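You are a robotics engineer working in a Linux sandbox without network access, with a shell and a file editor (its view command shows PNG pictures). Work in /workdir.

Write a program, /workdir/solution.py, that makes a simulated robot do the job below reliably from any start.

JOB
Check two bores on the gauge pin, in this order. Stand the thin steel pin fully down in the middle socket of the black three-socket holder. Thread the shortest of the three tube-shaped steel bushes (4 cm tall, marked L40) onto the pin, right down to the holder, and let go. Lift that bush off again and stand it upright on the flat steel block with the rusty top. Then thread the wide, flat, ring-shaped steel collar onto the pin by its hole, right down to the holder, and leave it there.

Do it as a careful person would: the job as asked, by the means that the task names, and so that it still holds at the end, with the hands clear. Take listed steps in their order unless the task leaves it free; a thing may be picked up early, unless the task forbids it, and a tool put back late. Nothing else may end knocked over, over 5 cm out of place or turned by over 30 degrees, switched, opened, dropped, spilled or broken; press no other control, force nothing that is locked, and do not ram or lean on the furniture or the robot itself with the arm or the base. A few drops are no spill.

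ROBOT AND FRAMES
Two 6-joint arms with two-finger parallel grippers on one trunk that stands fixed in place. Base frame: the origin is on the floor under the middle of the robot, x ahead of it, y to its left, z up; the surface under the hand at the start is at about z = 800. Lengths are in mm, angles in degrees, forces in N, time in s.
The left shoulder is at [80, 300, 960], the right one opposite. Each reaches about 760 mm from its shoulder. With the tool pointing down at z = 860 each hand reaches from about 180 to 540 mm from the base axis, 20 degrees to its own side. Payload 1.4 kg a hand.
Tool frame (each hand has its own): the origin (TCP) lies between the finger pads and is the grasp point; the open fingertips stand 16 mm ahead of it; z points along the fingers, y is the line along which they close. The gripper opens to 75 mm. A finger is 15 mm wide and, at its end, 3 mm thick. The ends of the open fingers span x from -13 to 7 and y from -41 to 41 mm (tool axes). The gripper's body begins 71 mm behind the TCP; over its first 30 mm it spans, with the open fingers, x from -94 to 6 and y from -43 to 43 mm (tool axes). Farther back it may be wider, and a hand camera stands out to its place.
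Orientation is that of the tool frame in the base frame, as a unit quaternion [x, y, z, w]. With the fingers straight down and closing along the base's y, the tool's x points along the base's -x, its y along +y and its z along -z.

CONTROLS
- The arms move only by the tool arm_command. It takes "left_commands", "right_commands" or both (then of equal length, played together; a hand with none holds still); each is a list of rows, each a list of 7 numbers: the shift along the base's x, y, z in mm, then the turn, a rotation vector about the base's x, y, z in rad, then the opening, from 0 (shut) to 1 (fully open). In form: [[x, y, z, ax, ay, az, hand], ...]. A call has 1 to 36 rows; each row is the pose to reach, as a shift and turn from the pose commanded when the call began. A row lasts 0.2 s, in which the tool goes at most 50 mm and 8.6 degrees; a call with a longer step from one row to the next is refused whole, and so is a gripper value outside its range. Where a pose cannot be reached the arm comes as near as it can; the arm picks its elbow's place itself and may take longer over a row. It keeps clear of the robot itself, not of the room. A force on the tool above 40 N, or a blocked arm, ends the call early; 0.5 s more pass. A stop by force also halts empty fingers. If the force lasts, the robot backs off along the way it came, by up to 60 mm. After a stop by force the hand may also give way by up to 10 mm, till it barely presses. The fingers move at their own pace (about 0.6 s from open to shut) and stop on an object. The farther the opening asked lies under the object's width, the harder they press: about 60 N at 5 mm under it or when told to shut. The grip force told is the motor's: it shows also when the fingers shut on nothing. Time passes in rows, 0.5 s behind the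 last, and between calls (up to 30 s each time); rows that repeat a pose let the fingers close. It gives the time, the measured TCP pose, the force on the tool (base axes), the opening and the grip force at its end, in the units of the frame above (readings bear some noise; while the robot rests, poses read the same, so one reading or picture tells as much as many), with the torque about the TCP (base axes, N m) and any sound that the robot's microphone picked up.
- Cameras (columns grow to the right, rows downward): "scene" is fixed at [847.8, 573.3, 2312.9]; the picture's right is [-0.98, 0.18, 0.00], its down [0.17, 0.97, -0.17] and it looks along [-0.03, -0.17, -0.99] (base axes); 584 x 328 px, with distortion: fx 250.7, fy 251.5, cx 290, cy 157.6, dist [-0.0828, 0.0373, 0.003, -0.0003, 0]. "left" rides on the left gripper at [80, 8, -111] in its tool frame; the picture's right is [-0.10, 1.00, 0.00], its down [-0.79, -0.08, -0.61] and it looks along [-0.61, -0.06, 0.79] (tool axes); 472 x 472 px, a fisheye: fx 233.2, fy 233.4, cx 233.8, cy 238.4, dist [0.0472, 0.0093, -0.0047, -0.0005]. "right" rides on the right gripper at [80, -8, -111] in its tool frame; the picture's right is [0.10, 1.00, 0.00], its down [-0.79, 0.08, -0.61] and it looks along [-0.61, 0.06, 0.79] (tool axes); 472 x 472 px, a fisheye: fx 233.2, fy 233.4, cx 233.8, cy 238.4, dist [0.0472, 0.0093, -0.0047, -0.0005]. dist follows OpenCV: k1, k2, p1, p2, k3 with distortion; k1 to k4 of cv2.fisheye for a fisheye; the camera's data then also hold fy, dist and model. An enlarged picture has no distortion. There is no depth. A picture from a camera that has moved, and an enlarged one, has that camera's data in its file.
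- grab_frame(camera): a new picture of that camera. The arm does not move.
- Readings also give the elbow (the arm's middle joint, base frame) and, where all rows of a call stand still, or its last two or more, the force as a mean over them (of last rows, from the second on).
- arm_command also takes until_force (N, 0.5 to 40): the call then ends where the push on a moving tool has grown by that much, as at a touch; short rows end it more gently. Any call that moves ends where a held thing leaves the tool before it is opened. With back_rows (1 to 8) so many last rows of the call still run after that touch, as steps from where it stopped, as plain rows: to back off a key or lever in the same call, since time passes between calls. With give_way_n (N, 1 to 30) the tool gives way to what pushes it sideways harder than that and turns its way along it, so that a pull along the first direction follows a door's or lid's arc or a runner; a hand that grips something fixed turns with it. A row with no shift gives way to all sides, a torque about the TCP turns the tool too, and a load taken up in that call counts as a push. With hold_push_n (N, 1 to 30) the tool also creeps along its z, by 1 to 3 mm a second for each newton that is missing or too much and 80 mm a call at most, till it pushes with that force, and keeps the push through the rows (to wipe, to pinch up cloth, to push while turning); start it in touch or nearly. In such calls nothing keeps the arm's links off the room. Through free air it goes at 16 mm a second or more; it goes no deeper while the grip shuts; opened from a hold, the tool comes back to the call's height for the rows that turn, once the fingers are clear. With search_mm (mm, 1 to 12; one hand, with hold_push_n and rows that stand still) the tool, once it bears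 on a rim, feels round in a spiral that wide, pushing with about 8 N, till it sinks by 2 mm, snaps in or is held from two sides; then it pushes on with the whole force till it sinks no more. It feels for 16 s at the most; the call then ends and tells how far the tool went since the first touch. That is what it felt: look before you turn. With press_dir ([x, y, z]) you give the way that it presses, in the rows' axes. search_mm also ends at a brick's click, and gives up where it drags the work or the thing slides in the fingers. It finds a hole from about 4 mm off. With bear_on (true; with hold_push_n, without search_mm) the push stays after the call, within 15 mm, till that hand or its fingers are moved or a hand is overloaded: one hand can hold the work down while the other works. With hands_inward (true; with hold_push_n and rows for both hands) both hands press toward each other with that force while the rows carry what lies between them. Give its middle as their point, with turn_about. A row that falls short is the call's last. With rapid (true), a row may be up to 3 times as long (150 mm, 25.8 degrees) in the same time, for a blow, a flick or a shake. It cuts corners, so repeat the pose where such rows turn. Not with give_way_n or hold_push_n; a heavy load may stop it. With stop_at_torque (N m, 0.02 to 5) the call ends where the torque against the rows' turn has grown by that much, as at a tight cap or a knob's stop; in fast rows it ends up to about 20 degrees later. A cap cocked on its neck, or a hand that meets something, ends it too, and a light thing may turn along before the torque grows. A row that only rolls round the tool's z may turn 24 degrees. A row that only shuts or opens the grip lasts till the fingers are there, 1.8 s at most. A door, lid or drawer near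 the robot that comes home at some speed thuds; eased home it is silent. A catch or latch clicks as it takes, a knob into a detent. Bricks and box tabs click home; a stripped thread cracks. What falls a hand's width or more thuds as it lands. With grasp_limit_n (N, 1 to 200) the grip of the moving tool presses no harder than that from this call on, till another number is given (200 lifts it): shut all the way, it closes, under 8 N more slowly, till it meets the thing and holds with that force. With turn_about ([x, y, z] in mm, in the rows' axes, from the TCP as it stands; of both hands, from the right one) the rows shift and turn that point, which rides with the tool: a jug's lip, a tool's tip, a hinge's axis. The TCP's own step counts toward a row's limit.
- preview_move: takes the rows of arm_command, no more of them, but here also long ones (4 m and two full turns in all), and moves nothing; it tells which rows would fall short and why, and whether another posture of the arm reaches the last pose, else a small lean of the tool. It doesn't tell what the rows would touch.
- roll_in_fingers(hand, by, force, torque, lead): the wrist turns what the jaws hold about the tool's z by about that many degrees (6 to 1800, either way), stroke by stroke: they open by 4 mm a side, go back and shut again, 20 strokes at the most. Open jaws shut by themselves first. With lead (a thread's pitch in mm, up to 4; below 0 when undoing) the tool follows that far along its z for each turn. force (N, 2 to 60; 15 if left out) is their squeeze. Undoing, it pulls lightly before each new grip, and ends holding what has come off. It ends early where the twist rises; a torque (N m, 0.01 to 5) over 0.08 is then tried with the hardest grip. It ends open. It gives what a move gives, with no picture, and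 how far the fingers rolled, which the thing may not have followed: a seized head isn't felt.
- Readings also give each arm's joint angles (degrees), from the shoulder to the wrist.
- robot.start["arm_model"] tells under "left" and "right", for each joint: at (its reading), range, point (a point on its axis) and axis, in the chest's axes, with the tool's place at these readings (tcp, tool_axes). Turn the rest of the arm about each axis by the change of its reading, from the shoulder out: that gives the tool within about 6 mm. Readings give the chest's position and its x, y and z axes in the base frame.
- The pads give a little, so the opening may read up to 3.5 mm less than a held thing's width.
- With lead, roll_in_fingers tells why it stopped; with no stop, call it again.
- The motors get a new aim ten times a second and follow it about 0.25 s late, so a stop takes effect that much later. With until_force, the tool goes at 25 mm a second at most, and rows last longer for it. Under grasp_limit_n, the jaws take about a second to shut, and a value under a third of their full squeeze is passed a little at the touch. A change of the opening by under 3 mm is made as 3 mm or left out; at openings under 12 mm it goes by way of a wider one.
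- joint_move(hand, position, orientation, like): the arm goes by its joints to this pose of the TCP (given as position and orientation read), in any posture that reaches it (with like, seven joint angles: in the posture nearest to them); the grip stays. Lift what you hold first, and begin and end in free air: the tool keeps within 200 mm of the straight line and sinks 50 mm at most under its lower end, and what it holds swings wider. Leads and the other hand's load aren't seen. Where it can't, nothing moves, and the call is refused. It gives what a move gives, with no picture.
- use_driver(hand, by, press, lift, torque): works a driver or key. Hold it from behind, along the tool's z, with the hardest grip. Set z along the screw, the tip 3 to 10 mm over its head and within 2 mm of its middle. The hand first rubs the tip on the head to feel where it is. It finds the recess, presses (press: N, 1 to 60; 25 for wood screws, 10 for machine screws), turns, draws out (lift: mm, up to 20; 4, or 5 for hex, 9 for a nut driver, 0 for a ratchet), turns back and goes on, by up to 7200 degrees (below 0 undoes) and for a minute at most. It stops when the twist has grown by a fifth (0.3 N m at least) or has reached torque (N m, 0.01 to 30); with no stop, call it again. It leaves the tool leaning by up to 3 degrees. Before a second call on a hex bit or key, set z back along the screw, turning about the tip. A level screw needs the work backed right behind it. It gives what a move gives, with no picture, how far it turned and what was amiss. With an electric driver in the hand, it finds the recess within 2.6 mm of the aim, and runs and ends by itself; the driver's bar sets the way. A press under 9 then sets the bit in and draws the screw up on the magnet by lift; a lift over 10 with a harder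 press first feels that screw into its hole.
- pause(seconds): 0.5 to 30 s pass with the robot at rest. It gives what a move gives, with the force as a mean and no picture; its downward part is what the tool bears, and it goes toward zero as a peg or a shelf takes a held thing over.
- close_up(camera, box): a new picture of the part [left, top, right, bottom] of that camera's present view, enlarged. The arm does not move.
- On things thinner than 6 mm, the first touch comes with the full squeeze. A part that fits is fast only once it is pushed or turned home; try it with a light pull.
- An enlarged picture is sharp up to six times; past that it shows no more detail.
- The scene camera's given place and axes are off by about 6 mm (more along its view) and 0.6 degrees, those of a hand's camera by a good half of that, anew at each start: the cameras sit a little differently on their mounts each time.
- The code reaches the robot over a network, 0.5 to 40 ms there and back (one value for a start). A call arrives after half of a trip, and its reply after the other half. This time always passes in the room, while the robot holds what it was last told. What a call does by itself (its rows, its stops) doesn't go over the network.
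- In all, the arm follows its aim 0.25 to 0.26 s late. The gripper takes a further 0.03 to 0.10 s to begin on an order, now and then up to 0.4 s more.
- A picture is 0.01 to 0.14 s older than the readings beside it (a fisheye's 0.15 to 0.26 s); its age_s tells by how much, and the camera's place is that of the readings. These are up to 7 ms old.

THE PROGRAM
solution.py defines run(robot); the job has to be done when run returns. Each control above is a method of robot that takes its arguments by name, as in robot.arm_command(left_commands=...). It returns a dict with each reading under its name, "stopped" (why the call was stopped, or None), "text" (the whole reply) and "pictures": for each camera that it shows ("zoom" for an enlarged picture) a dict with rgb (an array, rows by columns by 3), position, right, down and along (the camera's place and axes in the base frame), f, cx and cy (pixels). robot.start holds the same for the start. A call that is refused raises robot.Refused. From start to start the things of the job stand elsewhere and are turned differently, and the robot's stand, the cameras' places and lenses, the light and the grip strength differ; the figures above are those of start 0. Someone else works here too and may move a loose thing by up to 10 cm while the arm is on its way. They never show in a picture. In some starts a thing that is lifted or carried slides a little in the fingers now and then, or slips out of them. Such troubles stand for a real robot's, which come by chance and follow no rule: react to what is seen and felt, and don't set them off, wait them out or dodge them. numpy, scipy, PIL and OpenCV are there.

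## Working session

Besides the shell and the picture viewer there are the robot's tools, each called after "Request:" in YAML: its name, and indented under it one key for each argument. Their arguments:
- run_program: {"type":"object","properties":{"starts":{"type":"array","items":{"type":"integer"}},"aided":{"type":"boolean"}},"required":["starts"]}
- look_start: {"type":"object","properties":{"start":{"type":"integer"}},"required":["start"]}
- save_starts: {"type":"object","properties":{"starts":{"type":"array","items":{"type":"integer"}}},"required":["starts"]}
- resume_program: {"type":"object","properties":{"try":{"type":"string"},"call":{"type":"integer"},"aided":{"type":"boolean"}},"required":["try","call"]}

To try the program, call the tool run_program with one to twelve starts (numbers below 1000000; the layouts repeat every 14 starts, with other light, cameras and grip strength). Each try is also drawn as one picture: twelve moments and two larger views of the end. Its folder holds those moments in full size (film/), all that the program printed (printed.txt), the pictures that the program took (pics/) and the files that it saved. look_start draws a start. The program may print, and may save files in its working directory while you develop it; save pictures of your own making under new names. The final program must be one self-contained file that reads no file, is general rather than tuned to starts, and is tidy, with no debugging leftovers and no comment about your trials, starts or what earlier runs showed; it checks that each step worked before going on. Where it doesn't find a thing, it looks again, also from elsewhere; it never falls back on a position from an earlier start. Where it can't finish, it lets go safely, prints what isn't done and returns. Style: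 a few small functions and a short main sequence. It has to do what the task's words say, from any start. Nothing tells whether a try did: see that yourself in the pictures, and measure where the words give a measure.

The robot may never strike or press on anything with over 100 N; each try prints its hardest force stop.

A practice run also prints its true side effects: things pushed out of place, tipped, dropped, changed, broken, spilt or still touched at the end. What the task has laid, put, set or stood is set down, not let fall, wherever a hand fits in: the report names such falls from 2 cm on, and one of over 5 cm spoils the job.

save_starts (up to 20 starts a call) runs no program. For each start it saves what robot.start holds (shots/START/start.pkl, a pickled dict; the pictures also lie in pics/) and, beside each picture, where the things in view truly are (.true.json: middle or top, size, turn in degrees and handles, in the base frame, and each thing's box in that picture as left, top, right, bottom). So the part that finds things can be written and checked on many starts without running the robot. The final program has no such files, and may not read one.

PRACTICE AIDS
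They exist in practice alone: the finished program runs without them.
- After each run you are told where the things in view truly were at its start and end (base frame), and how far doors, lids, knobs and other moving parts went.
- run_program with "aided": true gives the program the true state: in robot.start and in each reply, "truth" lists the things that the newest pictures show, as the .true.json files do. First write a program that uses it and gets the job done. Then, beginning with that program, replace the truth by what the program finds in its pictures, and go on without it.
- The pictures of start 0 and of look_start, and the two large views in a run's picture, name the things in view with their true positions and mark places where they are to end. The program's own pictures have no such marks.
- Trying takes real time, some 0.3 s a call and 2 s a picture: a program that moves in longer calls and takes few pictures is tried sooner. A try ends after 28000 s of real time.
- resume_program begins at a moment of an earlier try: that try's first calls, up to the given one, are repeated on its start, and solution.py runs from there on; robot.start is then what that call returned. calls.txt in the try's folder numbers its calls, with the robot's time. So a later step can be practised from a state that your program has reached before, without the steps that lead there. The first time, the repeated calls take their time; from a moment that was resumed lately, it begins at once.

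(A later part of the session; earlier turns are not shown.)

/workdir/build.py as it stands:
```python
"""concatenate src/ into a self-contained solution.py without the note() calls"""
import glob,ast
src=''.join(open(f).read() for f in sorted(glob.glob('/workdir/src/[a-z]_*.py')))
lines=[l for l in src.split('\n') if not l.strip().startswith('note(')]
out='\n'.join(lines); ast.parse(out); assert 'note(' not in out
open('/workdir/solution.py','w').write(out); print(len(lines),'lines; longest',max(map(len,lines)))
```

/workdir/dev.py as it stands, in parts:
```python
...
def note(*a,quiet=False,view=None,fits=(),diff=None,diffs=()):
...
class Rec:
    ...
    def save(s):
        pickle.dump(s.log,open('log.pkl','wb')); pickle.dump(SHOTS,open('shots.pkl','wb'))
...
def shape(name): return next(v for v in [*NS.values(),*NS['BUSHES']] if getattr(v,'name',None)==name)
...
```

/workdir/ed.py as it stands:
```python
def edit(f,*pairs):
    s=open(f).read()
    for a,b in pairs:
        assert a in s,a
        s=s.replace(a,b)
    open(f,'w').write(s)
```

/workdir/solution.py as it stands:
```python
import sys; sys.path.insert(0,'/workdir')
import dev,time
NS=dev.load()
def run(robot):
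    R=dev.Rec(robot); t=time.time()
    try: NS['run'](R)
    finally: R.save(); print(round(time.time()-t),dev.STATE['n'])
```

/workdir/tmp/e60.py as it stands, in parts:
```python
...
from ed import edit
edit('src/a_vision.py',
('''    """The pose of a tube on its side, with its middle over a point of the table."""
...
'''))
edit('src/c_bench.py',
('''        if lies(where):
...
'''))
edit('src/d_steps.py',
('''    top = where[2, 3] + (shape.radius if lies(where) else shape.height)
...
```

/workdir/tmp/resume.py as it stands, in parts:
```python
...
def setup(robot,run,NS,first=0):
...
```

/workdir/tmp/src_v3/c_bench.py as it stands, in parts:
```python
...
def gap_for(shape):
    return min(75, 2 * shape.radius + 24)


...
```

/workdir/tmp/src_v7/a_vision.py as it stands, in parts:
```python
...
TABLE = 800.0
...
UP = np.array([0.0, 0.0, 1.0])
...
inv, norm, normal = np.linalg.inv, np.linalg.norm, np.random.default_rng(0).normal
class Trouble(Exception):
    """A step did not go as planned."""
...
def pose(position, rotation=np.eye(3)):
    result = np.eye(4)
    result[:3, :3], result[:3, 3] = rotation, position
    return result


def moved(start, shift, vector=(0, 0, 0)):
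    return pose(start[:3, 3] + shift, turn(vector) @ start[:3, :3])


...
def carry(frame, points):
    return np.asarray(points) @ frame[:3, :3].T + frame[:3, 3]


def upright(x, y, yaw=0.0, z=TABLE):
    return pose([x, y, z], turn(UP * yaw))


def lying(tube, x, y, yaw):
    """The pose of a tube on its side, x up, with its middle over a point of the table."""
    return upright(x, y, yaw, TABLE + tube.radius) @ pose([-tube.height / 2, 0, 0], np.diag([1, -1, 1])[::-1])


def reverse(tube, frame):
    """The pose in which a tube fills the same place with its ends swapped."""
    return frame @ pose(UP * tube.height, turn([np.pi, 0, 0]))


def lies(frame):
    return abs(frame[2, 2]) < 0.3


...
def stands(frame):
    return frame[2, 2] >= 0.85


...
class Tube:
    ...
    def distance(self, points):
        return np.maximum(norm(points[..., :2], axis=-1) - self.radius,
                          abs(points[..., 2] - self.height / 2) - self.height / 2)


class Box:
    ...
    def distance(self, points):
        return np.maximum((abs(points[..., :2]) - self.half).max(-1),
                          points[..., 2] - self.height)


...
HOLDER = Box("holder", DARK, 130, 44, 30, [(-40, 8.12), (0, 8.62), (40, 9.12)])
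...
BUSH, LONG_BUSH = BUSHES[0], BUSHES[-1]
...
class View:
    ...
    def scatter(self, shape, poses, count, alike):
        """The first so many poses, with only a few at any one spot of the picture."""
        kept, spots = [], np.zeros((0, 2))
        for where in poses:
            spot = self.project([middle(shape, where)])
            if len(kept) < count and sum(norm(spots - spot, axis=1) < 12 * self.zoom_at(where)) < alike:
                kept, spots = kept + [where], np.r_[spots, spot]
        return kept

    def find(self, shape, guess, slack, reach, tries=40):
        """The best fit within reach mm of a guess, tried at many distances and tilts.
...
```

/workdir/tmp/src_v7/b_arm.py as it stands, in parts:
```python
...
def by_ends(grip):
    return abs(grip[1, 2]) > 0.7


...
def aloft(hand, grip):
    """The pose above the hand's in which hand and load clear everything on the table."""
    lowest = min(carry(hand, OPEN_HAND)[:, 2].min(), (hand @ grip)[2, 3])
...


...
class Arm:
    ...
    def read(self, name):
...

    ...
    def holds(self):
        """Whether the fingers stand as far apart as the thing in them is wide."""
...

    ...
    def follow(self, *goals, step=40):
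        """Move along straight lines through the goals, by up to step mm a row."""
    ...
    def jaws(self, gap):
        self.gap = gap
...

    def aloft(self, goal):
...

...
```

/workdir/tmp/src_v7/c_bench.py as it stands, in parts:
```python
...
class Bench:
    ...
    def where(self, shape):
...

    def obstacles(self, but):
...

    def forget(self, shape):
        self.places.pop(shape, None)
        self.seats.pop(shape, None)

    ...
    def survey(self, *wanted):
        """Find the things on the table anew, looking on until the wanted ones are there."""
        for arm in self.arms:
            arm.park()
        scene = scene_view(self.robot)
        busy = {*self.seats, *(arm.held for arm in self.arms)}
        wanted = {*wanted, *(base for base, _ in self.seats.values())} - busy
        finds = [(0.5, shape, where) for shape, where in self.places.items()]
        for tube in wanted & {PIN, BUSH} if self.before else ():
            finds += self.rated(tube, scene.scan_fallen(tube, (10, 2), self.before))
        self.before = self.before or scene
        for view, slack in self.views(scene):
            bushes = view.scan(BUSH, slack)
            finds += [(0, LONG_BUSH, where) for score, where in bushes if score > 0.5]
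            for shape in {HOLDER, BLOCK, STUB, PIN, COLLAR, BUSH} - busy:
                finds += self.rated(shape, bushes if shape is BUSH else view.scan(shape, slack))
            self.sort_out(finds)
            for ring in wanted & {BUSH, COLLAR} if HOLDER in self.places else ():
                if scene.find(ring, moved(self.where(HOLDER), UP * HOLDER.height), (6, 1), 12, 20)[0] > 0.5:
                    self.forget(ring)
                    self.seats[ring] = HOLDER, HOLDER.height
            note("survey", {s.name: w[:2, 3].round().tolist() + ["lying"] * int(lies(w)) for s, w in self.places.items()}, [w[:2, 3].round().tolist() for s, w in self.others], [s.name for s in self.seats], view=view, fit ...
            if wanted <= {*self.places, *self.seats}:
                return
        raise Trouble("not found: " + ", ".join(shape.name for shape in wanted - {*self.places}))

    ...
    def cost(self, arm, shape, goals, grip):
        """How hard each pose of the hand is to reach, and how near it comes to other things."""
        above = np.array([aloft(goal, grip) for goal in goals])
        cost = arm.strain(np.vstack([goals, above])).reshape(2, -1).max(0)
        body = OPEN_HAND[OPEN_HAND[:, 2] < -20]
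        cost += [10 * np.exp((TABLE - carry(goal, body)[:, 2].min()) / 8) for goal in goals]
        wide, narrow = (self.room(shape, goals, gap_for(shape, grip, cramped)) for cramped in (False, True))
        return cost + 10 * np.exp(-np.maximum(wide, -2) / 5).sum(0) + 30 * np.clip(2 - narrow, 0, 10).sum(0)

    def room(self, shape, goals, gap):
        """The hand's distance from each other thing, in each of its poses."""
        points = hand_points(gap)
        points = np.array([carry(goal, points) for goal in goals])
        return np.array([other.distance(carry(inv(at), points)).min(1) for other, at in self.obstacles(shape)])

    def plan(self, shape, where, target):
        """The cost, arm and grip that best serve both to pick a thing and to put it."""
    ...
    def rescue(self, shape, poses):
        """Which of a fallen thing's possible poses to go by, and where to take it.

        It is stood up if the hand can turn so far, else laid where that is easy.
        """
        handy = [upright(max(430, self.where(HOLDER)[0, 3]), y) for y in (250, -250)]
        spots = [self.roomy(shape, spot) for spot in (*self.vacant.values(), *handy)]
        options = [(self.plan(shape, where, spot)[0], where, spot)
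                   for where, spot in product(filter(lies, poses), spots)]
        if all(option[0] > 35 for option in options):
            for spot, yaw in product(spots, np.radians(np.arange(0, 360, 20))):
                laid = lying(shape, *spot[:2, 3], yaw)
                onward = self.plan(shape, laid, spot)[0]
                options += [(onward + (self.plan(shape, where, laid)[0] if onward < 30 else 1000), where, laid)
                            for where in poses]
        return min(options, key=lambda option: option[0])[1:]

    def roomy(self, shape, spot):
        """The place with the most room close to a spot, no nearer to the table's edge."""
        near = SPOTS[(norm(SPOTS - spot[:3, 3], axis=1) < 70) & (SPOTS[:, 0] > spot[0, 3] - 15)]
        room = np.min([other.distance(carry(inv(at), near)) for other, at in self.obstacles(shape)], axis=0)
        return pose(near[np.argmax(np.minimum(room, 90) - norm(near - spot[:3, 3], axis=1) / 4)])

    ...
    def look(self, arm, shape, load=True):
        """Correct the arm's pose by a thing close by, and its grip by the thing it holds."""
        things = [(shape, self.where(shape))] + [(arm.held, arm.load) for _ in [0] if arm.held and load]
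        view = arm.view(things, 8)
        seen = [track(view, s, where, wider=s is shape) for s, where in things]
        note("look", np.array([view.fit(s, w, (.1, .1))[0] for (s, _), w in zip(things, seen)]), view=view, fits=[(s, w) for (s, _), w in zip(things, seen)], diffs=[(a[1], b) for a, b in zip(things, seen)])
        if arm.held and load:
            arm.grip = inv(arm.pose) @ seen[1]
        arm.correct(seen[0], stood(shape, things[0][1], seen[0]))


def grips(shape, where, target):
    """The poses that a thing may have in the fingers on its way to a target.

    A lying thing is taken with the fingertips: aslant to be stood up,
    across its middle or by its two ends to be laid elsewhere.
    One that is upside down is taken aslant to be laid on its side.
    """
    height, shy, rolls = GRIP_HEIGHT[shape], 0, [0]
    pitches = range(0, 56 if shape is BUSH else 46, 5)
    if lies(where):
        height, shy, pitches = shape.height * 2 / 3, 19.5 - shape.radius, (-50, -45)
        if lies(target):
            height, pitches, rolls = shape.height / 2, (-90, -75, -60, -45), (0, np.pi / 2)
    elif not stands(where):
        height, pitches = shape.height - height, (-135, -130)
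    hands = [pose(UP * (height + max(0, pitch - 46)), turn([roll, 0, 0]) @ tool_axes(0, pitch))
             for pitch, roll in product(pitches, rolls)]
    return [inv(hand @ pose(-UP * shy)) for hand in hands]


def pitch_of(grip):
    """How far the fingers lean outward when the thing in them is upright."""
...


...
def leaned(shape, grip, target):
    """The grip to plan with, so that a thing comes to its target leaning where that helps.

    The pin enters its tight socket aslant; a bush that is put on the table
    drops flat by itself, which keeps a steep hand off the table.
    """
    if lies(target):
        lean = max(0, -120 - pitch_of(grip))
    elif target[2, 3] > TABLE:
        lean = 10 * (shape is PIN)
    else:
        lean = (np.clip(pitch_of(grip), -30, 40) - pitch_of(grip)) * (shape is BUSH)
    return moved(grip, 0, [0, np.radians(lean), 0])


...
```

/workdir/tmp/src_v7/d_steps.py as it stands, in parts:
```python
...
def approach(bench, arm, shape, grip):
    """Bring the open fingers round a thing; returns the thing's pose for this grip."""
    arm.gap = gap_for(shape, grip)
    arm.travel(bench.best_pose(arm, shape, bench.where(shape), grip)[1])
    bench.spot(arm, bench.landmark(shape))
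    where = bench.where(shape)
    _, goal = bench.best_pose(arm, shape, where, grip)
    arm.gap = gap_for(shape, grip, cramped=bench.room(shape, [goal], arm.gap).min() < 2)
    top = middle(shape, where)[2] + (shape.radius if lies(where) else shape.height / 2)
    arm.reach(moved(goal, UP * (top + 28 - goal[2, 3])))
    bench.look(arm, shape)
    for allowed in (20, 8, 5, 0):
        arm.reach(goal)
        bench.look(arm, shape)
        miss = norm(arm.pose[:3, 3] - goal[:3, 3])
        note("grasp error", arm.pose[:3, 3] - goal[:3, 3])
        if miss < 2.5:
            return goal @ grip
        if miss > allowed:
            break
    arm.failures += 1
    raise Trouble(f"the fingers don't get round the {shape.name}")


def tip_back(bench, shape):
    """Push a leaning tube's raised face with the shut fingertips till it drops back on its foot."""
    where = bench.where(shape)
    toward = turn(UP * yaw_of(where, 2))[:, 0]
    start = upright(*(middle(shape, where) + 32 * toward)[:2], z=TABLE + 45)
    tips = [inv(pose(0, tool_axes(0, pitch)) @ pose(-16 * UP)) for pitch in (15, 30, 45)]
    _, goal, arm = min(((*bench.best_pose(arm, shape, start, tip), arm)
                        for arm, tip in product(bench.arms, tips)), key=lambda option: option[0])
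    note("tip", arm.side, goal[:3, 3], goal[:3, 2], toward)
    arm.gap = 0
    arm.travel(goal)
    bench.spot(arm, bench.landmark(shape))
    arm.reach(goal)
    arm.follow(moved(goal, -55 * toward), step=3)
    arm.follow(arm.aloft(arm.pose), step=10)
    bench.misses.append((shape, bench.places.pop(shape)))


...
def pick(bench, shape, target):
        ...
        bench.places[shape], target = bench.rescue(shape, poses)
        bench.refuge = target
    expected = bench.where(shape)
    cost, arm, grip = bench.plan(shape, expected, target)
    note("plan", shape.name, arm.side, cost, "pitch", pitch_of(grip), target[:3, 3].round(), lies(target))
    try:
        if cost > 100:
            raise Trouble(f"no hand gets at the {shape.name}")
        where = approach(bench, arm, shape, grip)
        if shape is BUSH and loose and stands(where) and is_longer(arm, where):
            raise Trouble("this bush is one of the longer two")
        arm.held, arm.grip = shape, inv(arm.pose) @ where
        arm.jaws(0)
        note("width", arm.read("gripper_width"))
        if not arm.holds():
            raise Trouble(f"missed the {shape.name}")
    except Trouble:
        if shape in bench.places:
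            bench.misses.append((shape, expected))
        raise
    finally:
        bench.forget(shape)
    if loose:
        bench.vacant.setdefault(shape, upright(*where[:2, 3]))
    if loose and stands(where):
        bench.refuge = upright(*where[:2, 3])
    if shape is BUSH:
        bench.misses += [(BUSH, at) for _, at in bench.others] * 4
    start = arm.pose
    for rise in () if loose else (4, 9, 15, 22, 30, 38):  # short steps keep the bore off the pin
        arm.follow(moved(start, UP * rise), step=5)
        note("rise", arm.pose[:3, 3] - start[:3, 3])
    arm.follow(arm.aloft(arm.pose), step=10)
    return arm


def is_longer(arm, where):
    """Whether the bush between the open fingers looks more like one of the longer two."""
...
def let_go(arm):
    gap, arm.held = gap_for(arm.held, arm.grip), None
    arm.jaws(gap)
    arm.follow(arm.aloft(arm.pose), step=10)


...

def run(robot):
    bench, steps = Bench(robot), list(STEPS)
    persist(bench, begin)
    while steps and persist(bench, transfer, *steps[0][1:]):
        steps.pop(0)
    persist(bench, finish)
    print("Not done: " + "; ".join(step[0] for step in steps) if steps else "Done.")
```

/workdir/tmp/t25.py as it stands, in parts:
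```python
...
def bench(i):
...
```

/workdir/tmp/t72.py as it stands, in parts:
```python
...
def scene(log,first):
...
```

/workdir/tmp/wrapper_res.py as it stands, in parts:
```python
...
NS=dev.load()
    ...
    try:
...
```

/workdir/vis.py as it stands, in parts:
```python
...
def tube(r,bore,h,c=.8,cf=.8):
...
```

View /workdir/tmp/a.png

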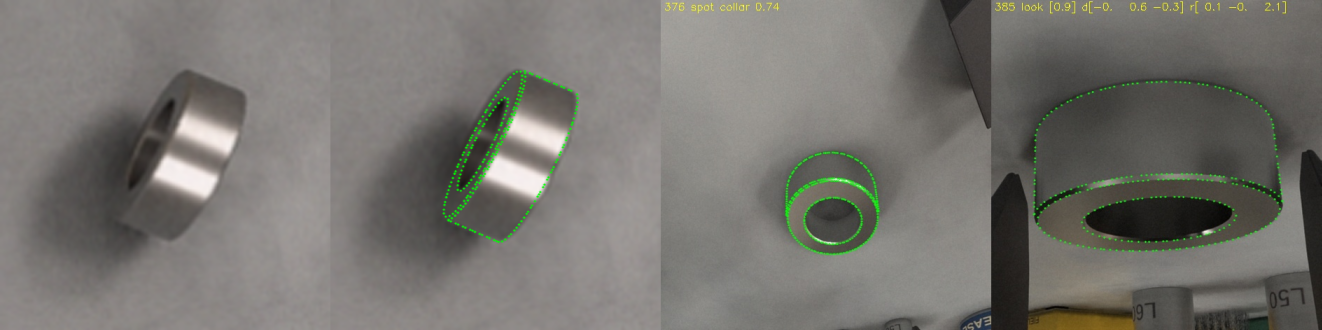

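```bash
cd /workdir && python - <<'E'
from ed import edit
edit('src/c_bench.py',
("for tube in wanted & {PIN, BUSH} if self.before else ():","for tube in wanted & {PIN, BUSH, COLLAR} if self.before else ():"),
("shape.height * 2 / 3, 19.5 - shape.radius, (-50, -45)","shape.height * 2 / 3, abs(19.5 - shape.radius), (-50, -45)"),
("- pitch_of(grip)) * (shape is BUSH)","- pitch_of(grip)) * (shape is not PIN)"),
("""The pin enters its tight socket aslant; a bush that is put on the table
    drops flat by itself,""","""The pin enters its tight socket aslant; a wider tube that is put on the table
    drops flat by itself,"""))
edit('src/d_steps.py',
('''    for allowed in (20, 8, 5, 0):
''','''    for good in (2.5, 3, 4, 5):
'''),
('''        if miss < 2.5:
            return goal @ grip
        if miss > allowed:
            break
    arm.failures += 1
''','''        if miss < good:
            return goal @ grip
        if miss > 15:
            break
    if not arm.failures:
        bench.forget(shape)  # one such failure casts no doubt on the find
    arm.failures += 1
'''))
edit('tmp/wrapper_res.py',("def run(robot):","""def run(robot):
    if open('/workdir/tmp/case.txt').read().startswith('collar'): return collar(robot)
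    return bush(robot)
def collar(robot):
    R,b=resume.setup(robot,'044_start115',NS,360); t=time.time(); before=b.before
    b.seats[NS['PIN']]=(NS['HOLDER'],6); b.seats[NS['BUSH']]=(NS['BLOCK'],35); b.vacant={NS[k]:NS['upright'](*p) for k,p in dict(PIN=(572,290),BUSH=(641,-50),COLLAR=(484,-31)).items()}
    def act(b,*a):
        b.before=before; NS['transfer'](b,*a)
    try:
        print(NS['persist'](b,act,*NS['STEPS'][3][1:])); NS['persist'](b,NS['finish'])
    finally: R.save(); print(round(time.time()-t),dev.STATE['n'])
def bush(robot):"""))
E
cat > tmp/t75.py <<'E'
import sys; sys.path.insert(0,'/workdir'); sys.path.insert(0,'/workdir/tmp')
from t25 import *
for lay,xy in ((3,(530,-160)),(0,(330,-160))):
  b=bench(lay); b.vacant={s:b.where(s) for s in (PIN,BUSH,COLLAR)}; b.forget(PIN); b.forget(BUSH); b.seats={PIN:(HOLDER,6),BUSH:(BLOCK,35)}
  for yaw in (0,45,90,135):
    w=lying(COLLAR,*xy,np.radians(yaw)); b.places[COLLAR]=w; t=time.time()
    w2,tg=b.rescue(COLLAR,[w,reverse(COLLAR,w)]); c,arm,g=b.plan(COLLAR,w2,tg)
    print(lay,yaw,'%.0f'%c,arm.side,'p%.0f'%pitch_of(g),by_ends(g),tg[:2,3].round(),'lies' if lies(tg) else 'flat','%.0fs'%(time.time()-t))
E
python tmp/t75.py; cp tmp/wrapper_res.py solution.py; echo collar > tmp/case.txt; sed -n '422,428p' runs/044_start115/calls.txt | tr '\n' ';'
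```

```text
3 0 10 right p-45 False [ 475. -255.] flat 2s
3 45 10 right p-45 False [ 475. -255.] flat 2s
3 90 10 right p-45 False [ 475. -255.] flat 2s
3 135 10 right p-45 False [ 475. -255.] flat 2s
0 0 9 left p-45 False [430. 270.] flat 3s
0 45 15 right p-50 False [ 340. -150.] flat 3s
0 90 9 left p-45 False [430. 270.] flat 3s
0 135 9 left p-45 False [430. 270.] flat 3s
422 584.9 s arm_command;423 585.9 s pause;424 587.3 s arm_command;425 588.2 s arm_command;426 589.2 s pause;427 590.2 s arm_command;428 593.7 s arm_command;
```

Request:
resume_program:
  try: "044_start115"
  call: 425

```text
start 115: the program ran to its end; ended at 760 s after 112 calls; force stops 0; side effects: none; picture: runs/045_start115/film.png
truly, at the start (base frame, mm): gauge pin middle [572.0, 290.0, 830.0], turned -88.0 degrees; middle pin socket top [480.0, 133.0, 806.0], turned -90.0 degrees; steel bush middle [645.0, -31.0, 820.0], turned -84.0 degrees; front middle pallet nest top [1523.0, 865.0, 820.0], turned -90.0 degrees; flat steel block middle [559.0, 157.0, 817.0], turned 73.0 degrees; steel collar middle [488.0, -17.0, 811.0], turned -76.0 degrees; field meter on key middle [649.0, -340.0, 841.0], slid to -0.0 (shut 0.0, open 2.0); steel bush middle [665.0, -172.0, 830.0], turned -84.0 degrees; field meter middle [700.0, -302.0, 821.0], turned -90.0 degrees; steel bush middle [700.0, -92.0, 825.0], turned -92.0 degrees; wire brush middle [790.0, -187.0, 820.0], turned -88.0 degrees; pin holder middle [480.0, 133.0, 815.0], turned -90.0 degrees; demagnetiser switch middle [839.0, -344.0, 836.0], turned to -22.0 degrees (shut -22.0, open 22.0)
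truly, at the end (base frame, mm): gauge pin middle [470.0, 140.0, 836.0], turned -109.0 degrees; middle pin socket top [470.0, 140.0, 806.0], turned -89.0 degrees; steel bush middle [560.0, 156.0, 855.0], turned -67.0 degrees; front middle pallet nest top [1523.0, 865.0, 820.0], turned -90.0 degrees; flat steel block middle [559.0, 157.0, 817.0], turned 73.0 degrees; steel collar middle [471.0, 143.0, 841.0], turned -132.0 degrees; pin holder middle [470.0, 140.0, 815.0], turned -89.0 degrees; field meter on key middle [649.0, -340.0, 841.0], slid to -0.0 (shut 0.0, open 2.0)
truly, parts that move: field meter on key slides from 0 (shut) to 2 (open) mm: -0 at the start, -0 to -0 on the way, -0 at the end; demagnetiser switch turns from -22 (shut) to 22 (open) degrees: -22 at the start, -22 to -22 on the way, -22 at the end; tare key slides from 0 (shut) to 2 (open) mm: -0 at the start, -0 to -0 on the way, -0 at the end
Trouble: the right arm was stopped: stopped in row 5 (right hand): the held thing left the tool; the commanded pose is now the measured one
True
347 112
```

```bash
cd /workdir && rm -rf tmp/src_v8 && cp -r src tmp/src_v8 && python build.py && awk 'length>105 {print FILENAME": "FNR": "length}' solution.py | tr '\n' ';'; python -m pyflakes solution.py 2>&1 | head; grep -n -i -E "start [0-9]|trial|debug|open\(|truth|pickle|print" solution.py; python - <<'E'
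import ast
t=ast.parse(open('/workdir/solution.py').read())
L=[(n.end_lineno-n.lineno+1,n.name) for n in ast.walk(t) if isinstance(n,ast.FunctionDef)]
print(len(L),sorted(L,reverse=True)[:10])
import re
s=open('/workdir/solution.py').read()
print([n for _,n in L if len(re.findall(r'\b'+n+r'\b',s))<2])
E
```

```text
1222 lines; longest 111
solution.py: 61: 110;solution.py: 321: 108;solution.py: 346: 108;solution.py: 392: 107;solution.py: 395: 107;solution.py: 407: 106;solution.py: 613: 109;solution.py: 641: 107;solution.py: 709: 108;solution.py: 755: 108;solution.py: 756: 108;solution.py: 762: 111;solution.py: 786: 111;solution.py: 793: 108;
python3.13: No module named pyflakes
355:        """How much print there is on the lower and on the upper half of a tube's side.
357:        Print has thin dark strokes across the tube, while reflections run along it.
1205:            print(f"Trouble: {trouble}")
1221:    print("Not done: " + "; ".join(step[0] for step in steps) if steps else "Done.")
119 [(35, 'pick'), (24, 'survey'), (24, 'seek'), (23, 'fit'), (23, 'approach'), (21, 'put'), (21, 'lower'), (18, 'scene_view'), (18, 'grips'), (17, 'scan_fallen')]
[]
```

```bash
cd /workdir && python - <<'E'
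from ed import edit
edit('src/a_vision.py',
('''    return upright(x, y, yaw, TABLE + tube.radius) @ pose([-tube.height / 2, 0, 0], np.diag([1, -1, 1])[::-1])
''','''    toppled = pose([-tube.height / 2, 0, 0], np.diag([1, -1, 1])[::-1])
    return upright(x, y, yaw, TABLE + tube.radius) @ toppled
'''))
edit('src/c_bench.py',
('''        things = [(shape, self.where(shape))] + [(arm.held, arm.load) for _ in [0] if arm.held and load]
''','''        things = [(shape, self.where(shape))]
        if arm.held and load:
            things.append((arm.held, arm.load))
'''),
('''                if scene.find(ring, moved(self.where(HOLDER), UP * HOLDER.height), (6, 1), 12, 20)[0] > 0.5:
''','''                on_pin = moved(self.where(HOLDER), UP * HOLDER.height)
                if scene.find(ring, on_pin, (6, 1), 12, 20)[0] > 0.5:
'''),
('''        wide, narrow = (self.room(shape, goals, gap_for(shape, grip, cramped)) for cramped in (False, True))
        return cost + 10 * np.exp(-np.maximum(wide, -2) / 5).sum(0) + 30 * np.clip(2 - narrow, 0, 10).sum(0)
''','''        cost += 10 * np.exp(-np.maximum(self.room(shape, goals, gap_for(shape, grip)), -2) / 5).sum(0)
        narrow = self.room(shape, goals, gap_for(shape, grip, cramped=True))
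        return cost + 30 * np.clip(2 - narrow, 0, 10).sum(0)
'''),
('''        return np.array([other.distance(carry(inv(at), points)).min(1) for other, at in self.obstacles(shape)])
''','''        return self.distances(shape, points).min(2)
'''),
('''    def forget(self, shape):''','''    def distances(self, shape, points):
        """The points' distances from each thing other than this one."""
        return np.array([other.distance(carry(inv(at), points)) for other, at in self.obstacles(shape)])

    def forget(self, shape):'''),
('''        room = np.min([other.distance(carry(inv(at), near)) for other, at in self.obstacles(shape)], axis=0)
''','''        room = self.distances(shape, near).min(0)
'''),
('''                options += [(onward + (self.plan(shape, where, laid)[0] if onward < 30 else 1000), where, laid)
                            for where in poses]
''','''                for where in poses:
                    first = self.plan(shape, where, laid)[0] if onward < 30 else 1000
                    options.append((first + onward, where, laid))
'''))
edit('src/d_steps.py',
('''        where = approach(bench, arm, shape, grip)
        if shape is BUSH and loose and stands(where) and is_longer(arm, where):
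            raise Trouble("this bush is one of the longer two")
        arm.held, arm.grip = shape, inv(arm.pose) @ where
        arm.jaws(0)
        note("width", arm.read("gripper_width"))
        if not arm.holds():
            raise Trouble(f"missed the {shape.name}")
''','''        where = approach(bench, arm, shape, grip)
        if shape is BUSH and loose and stands(where) and is_longer(arm, where):
            raise Trouble("this bush is one of the longer two")
        grasp(arm, shape, where)
'''),
('''    start = arm.pose
    for rise in () if loose else (4, 9, 15, 22, 30, 38):  # short steps keep the bore off the pin
        arm.follow(moved(start, UP * rise), step=5)
        note("rise", arm.pose[:3, 3] - start[:3, 3])
    arm.follow(arm.aloft(arm.pose), step=10)
    return arm
''','''    lift(arm, threaded=not loose)
    return arm


def grasp(arm, shape, where):
    arm.held, arm.grip = shape, inv(arm.pose) @ where
    arm.jaws(0)
    note("width", arm.read("gripper_width"))
    if not arm.holds():
        raise Trouble(f"missed the {shape.name}")


def lift(arm, threaded=False):
    """Rise clear of the things; short steps keep a threaded bore off the pin."""
    start = arm.pose
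    for rise in (4, 9, 15, 22, 30, 38) if threaded else ():
        arm.follow(moved(start, UP * rise), step=5)
        note("rise", arm.pose[:3, 3] - start[:3, 3])
    arm.follow(arm.aloft(arm.pose), step=10)
'''),
('''    arm.follow(moved(goal, -55 * toward), step=3)
    arm.follow(arm.aloft(arm.pose), step=10)
''','''    arm.follow(moved(goal, -55 * toward), step=3)
    lift(arm)
'''),
('''    arm.jaws(gap)
    arm.follow(arm.aloft(arm.pose), step=10)
''','''    arm.jaws(gap)
    lift(arm)
'''),
('''    else:
        arm.follow(arm.aloft(arm.pose), step=10)
''','''    else:
        lift(arm)
'''))
E
python build.py && python tmp/t25.py | head -4
```

```text
1241 lines; longest 109
 0 l p15  0.4  1.3 y -11 -26 | l p30  0.1  1.2 y -35 -26 | l p30  1.2  1.2 y -26 -16 | l p30  0.1  2.6 y -58 -76 8
 1 l p20  0.2  2.3 y  -9 -28 | r p30  0.2  1.3 y  45  53 | r p45  0.9  0.8 y  53  35 | r p30  0.1  1.7 y  29  83 8
 2 l p15  0.2  1.3 y -25 -42 | r p35  0.5  1.1 y  26  44 | l p25  1.2  1.2 y -42 -33 | r p10  0.1  1.8 y   6  84 8
 3 l p30  0.0  1.3 y  -1 -22 | r p45  6.3  2.4 y  25  26 | l p30  1.3  1.1 y -12 -16 | l p35  0.2  4.3 y -37 -12 8
```

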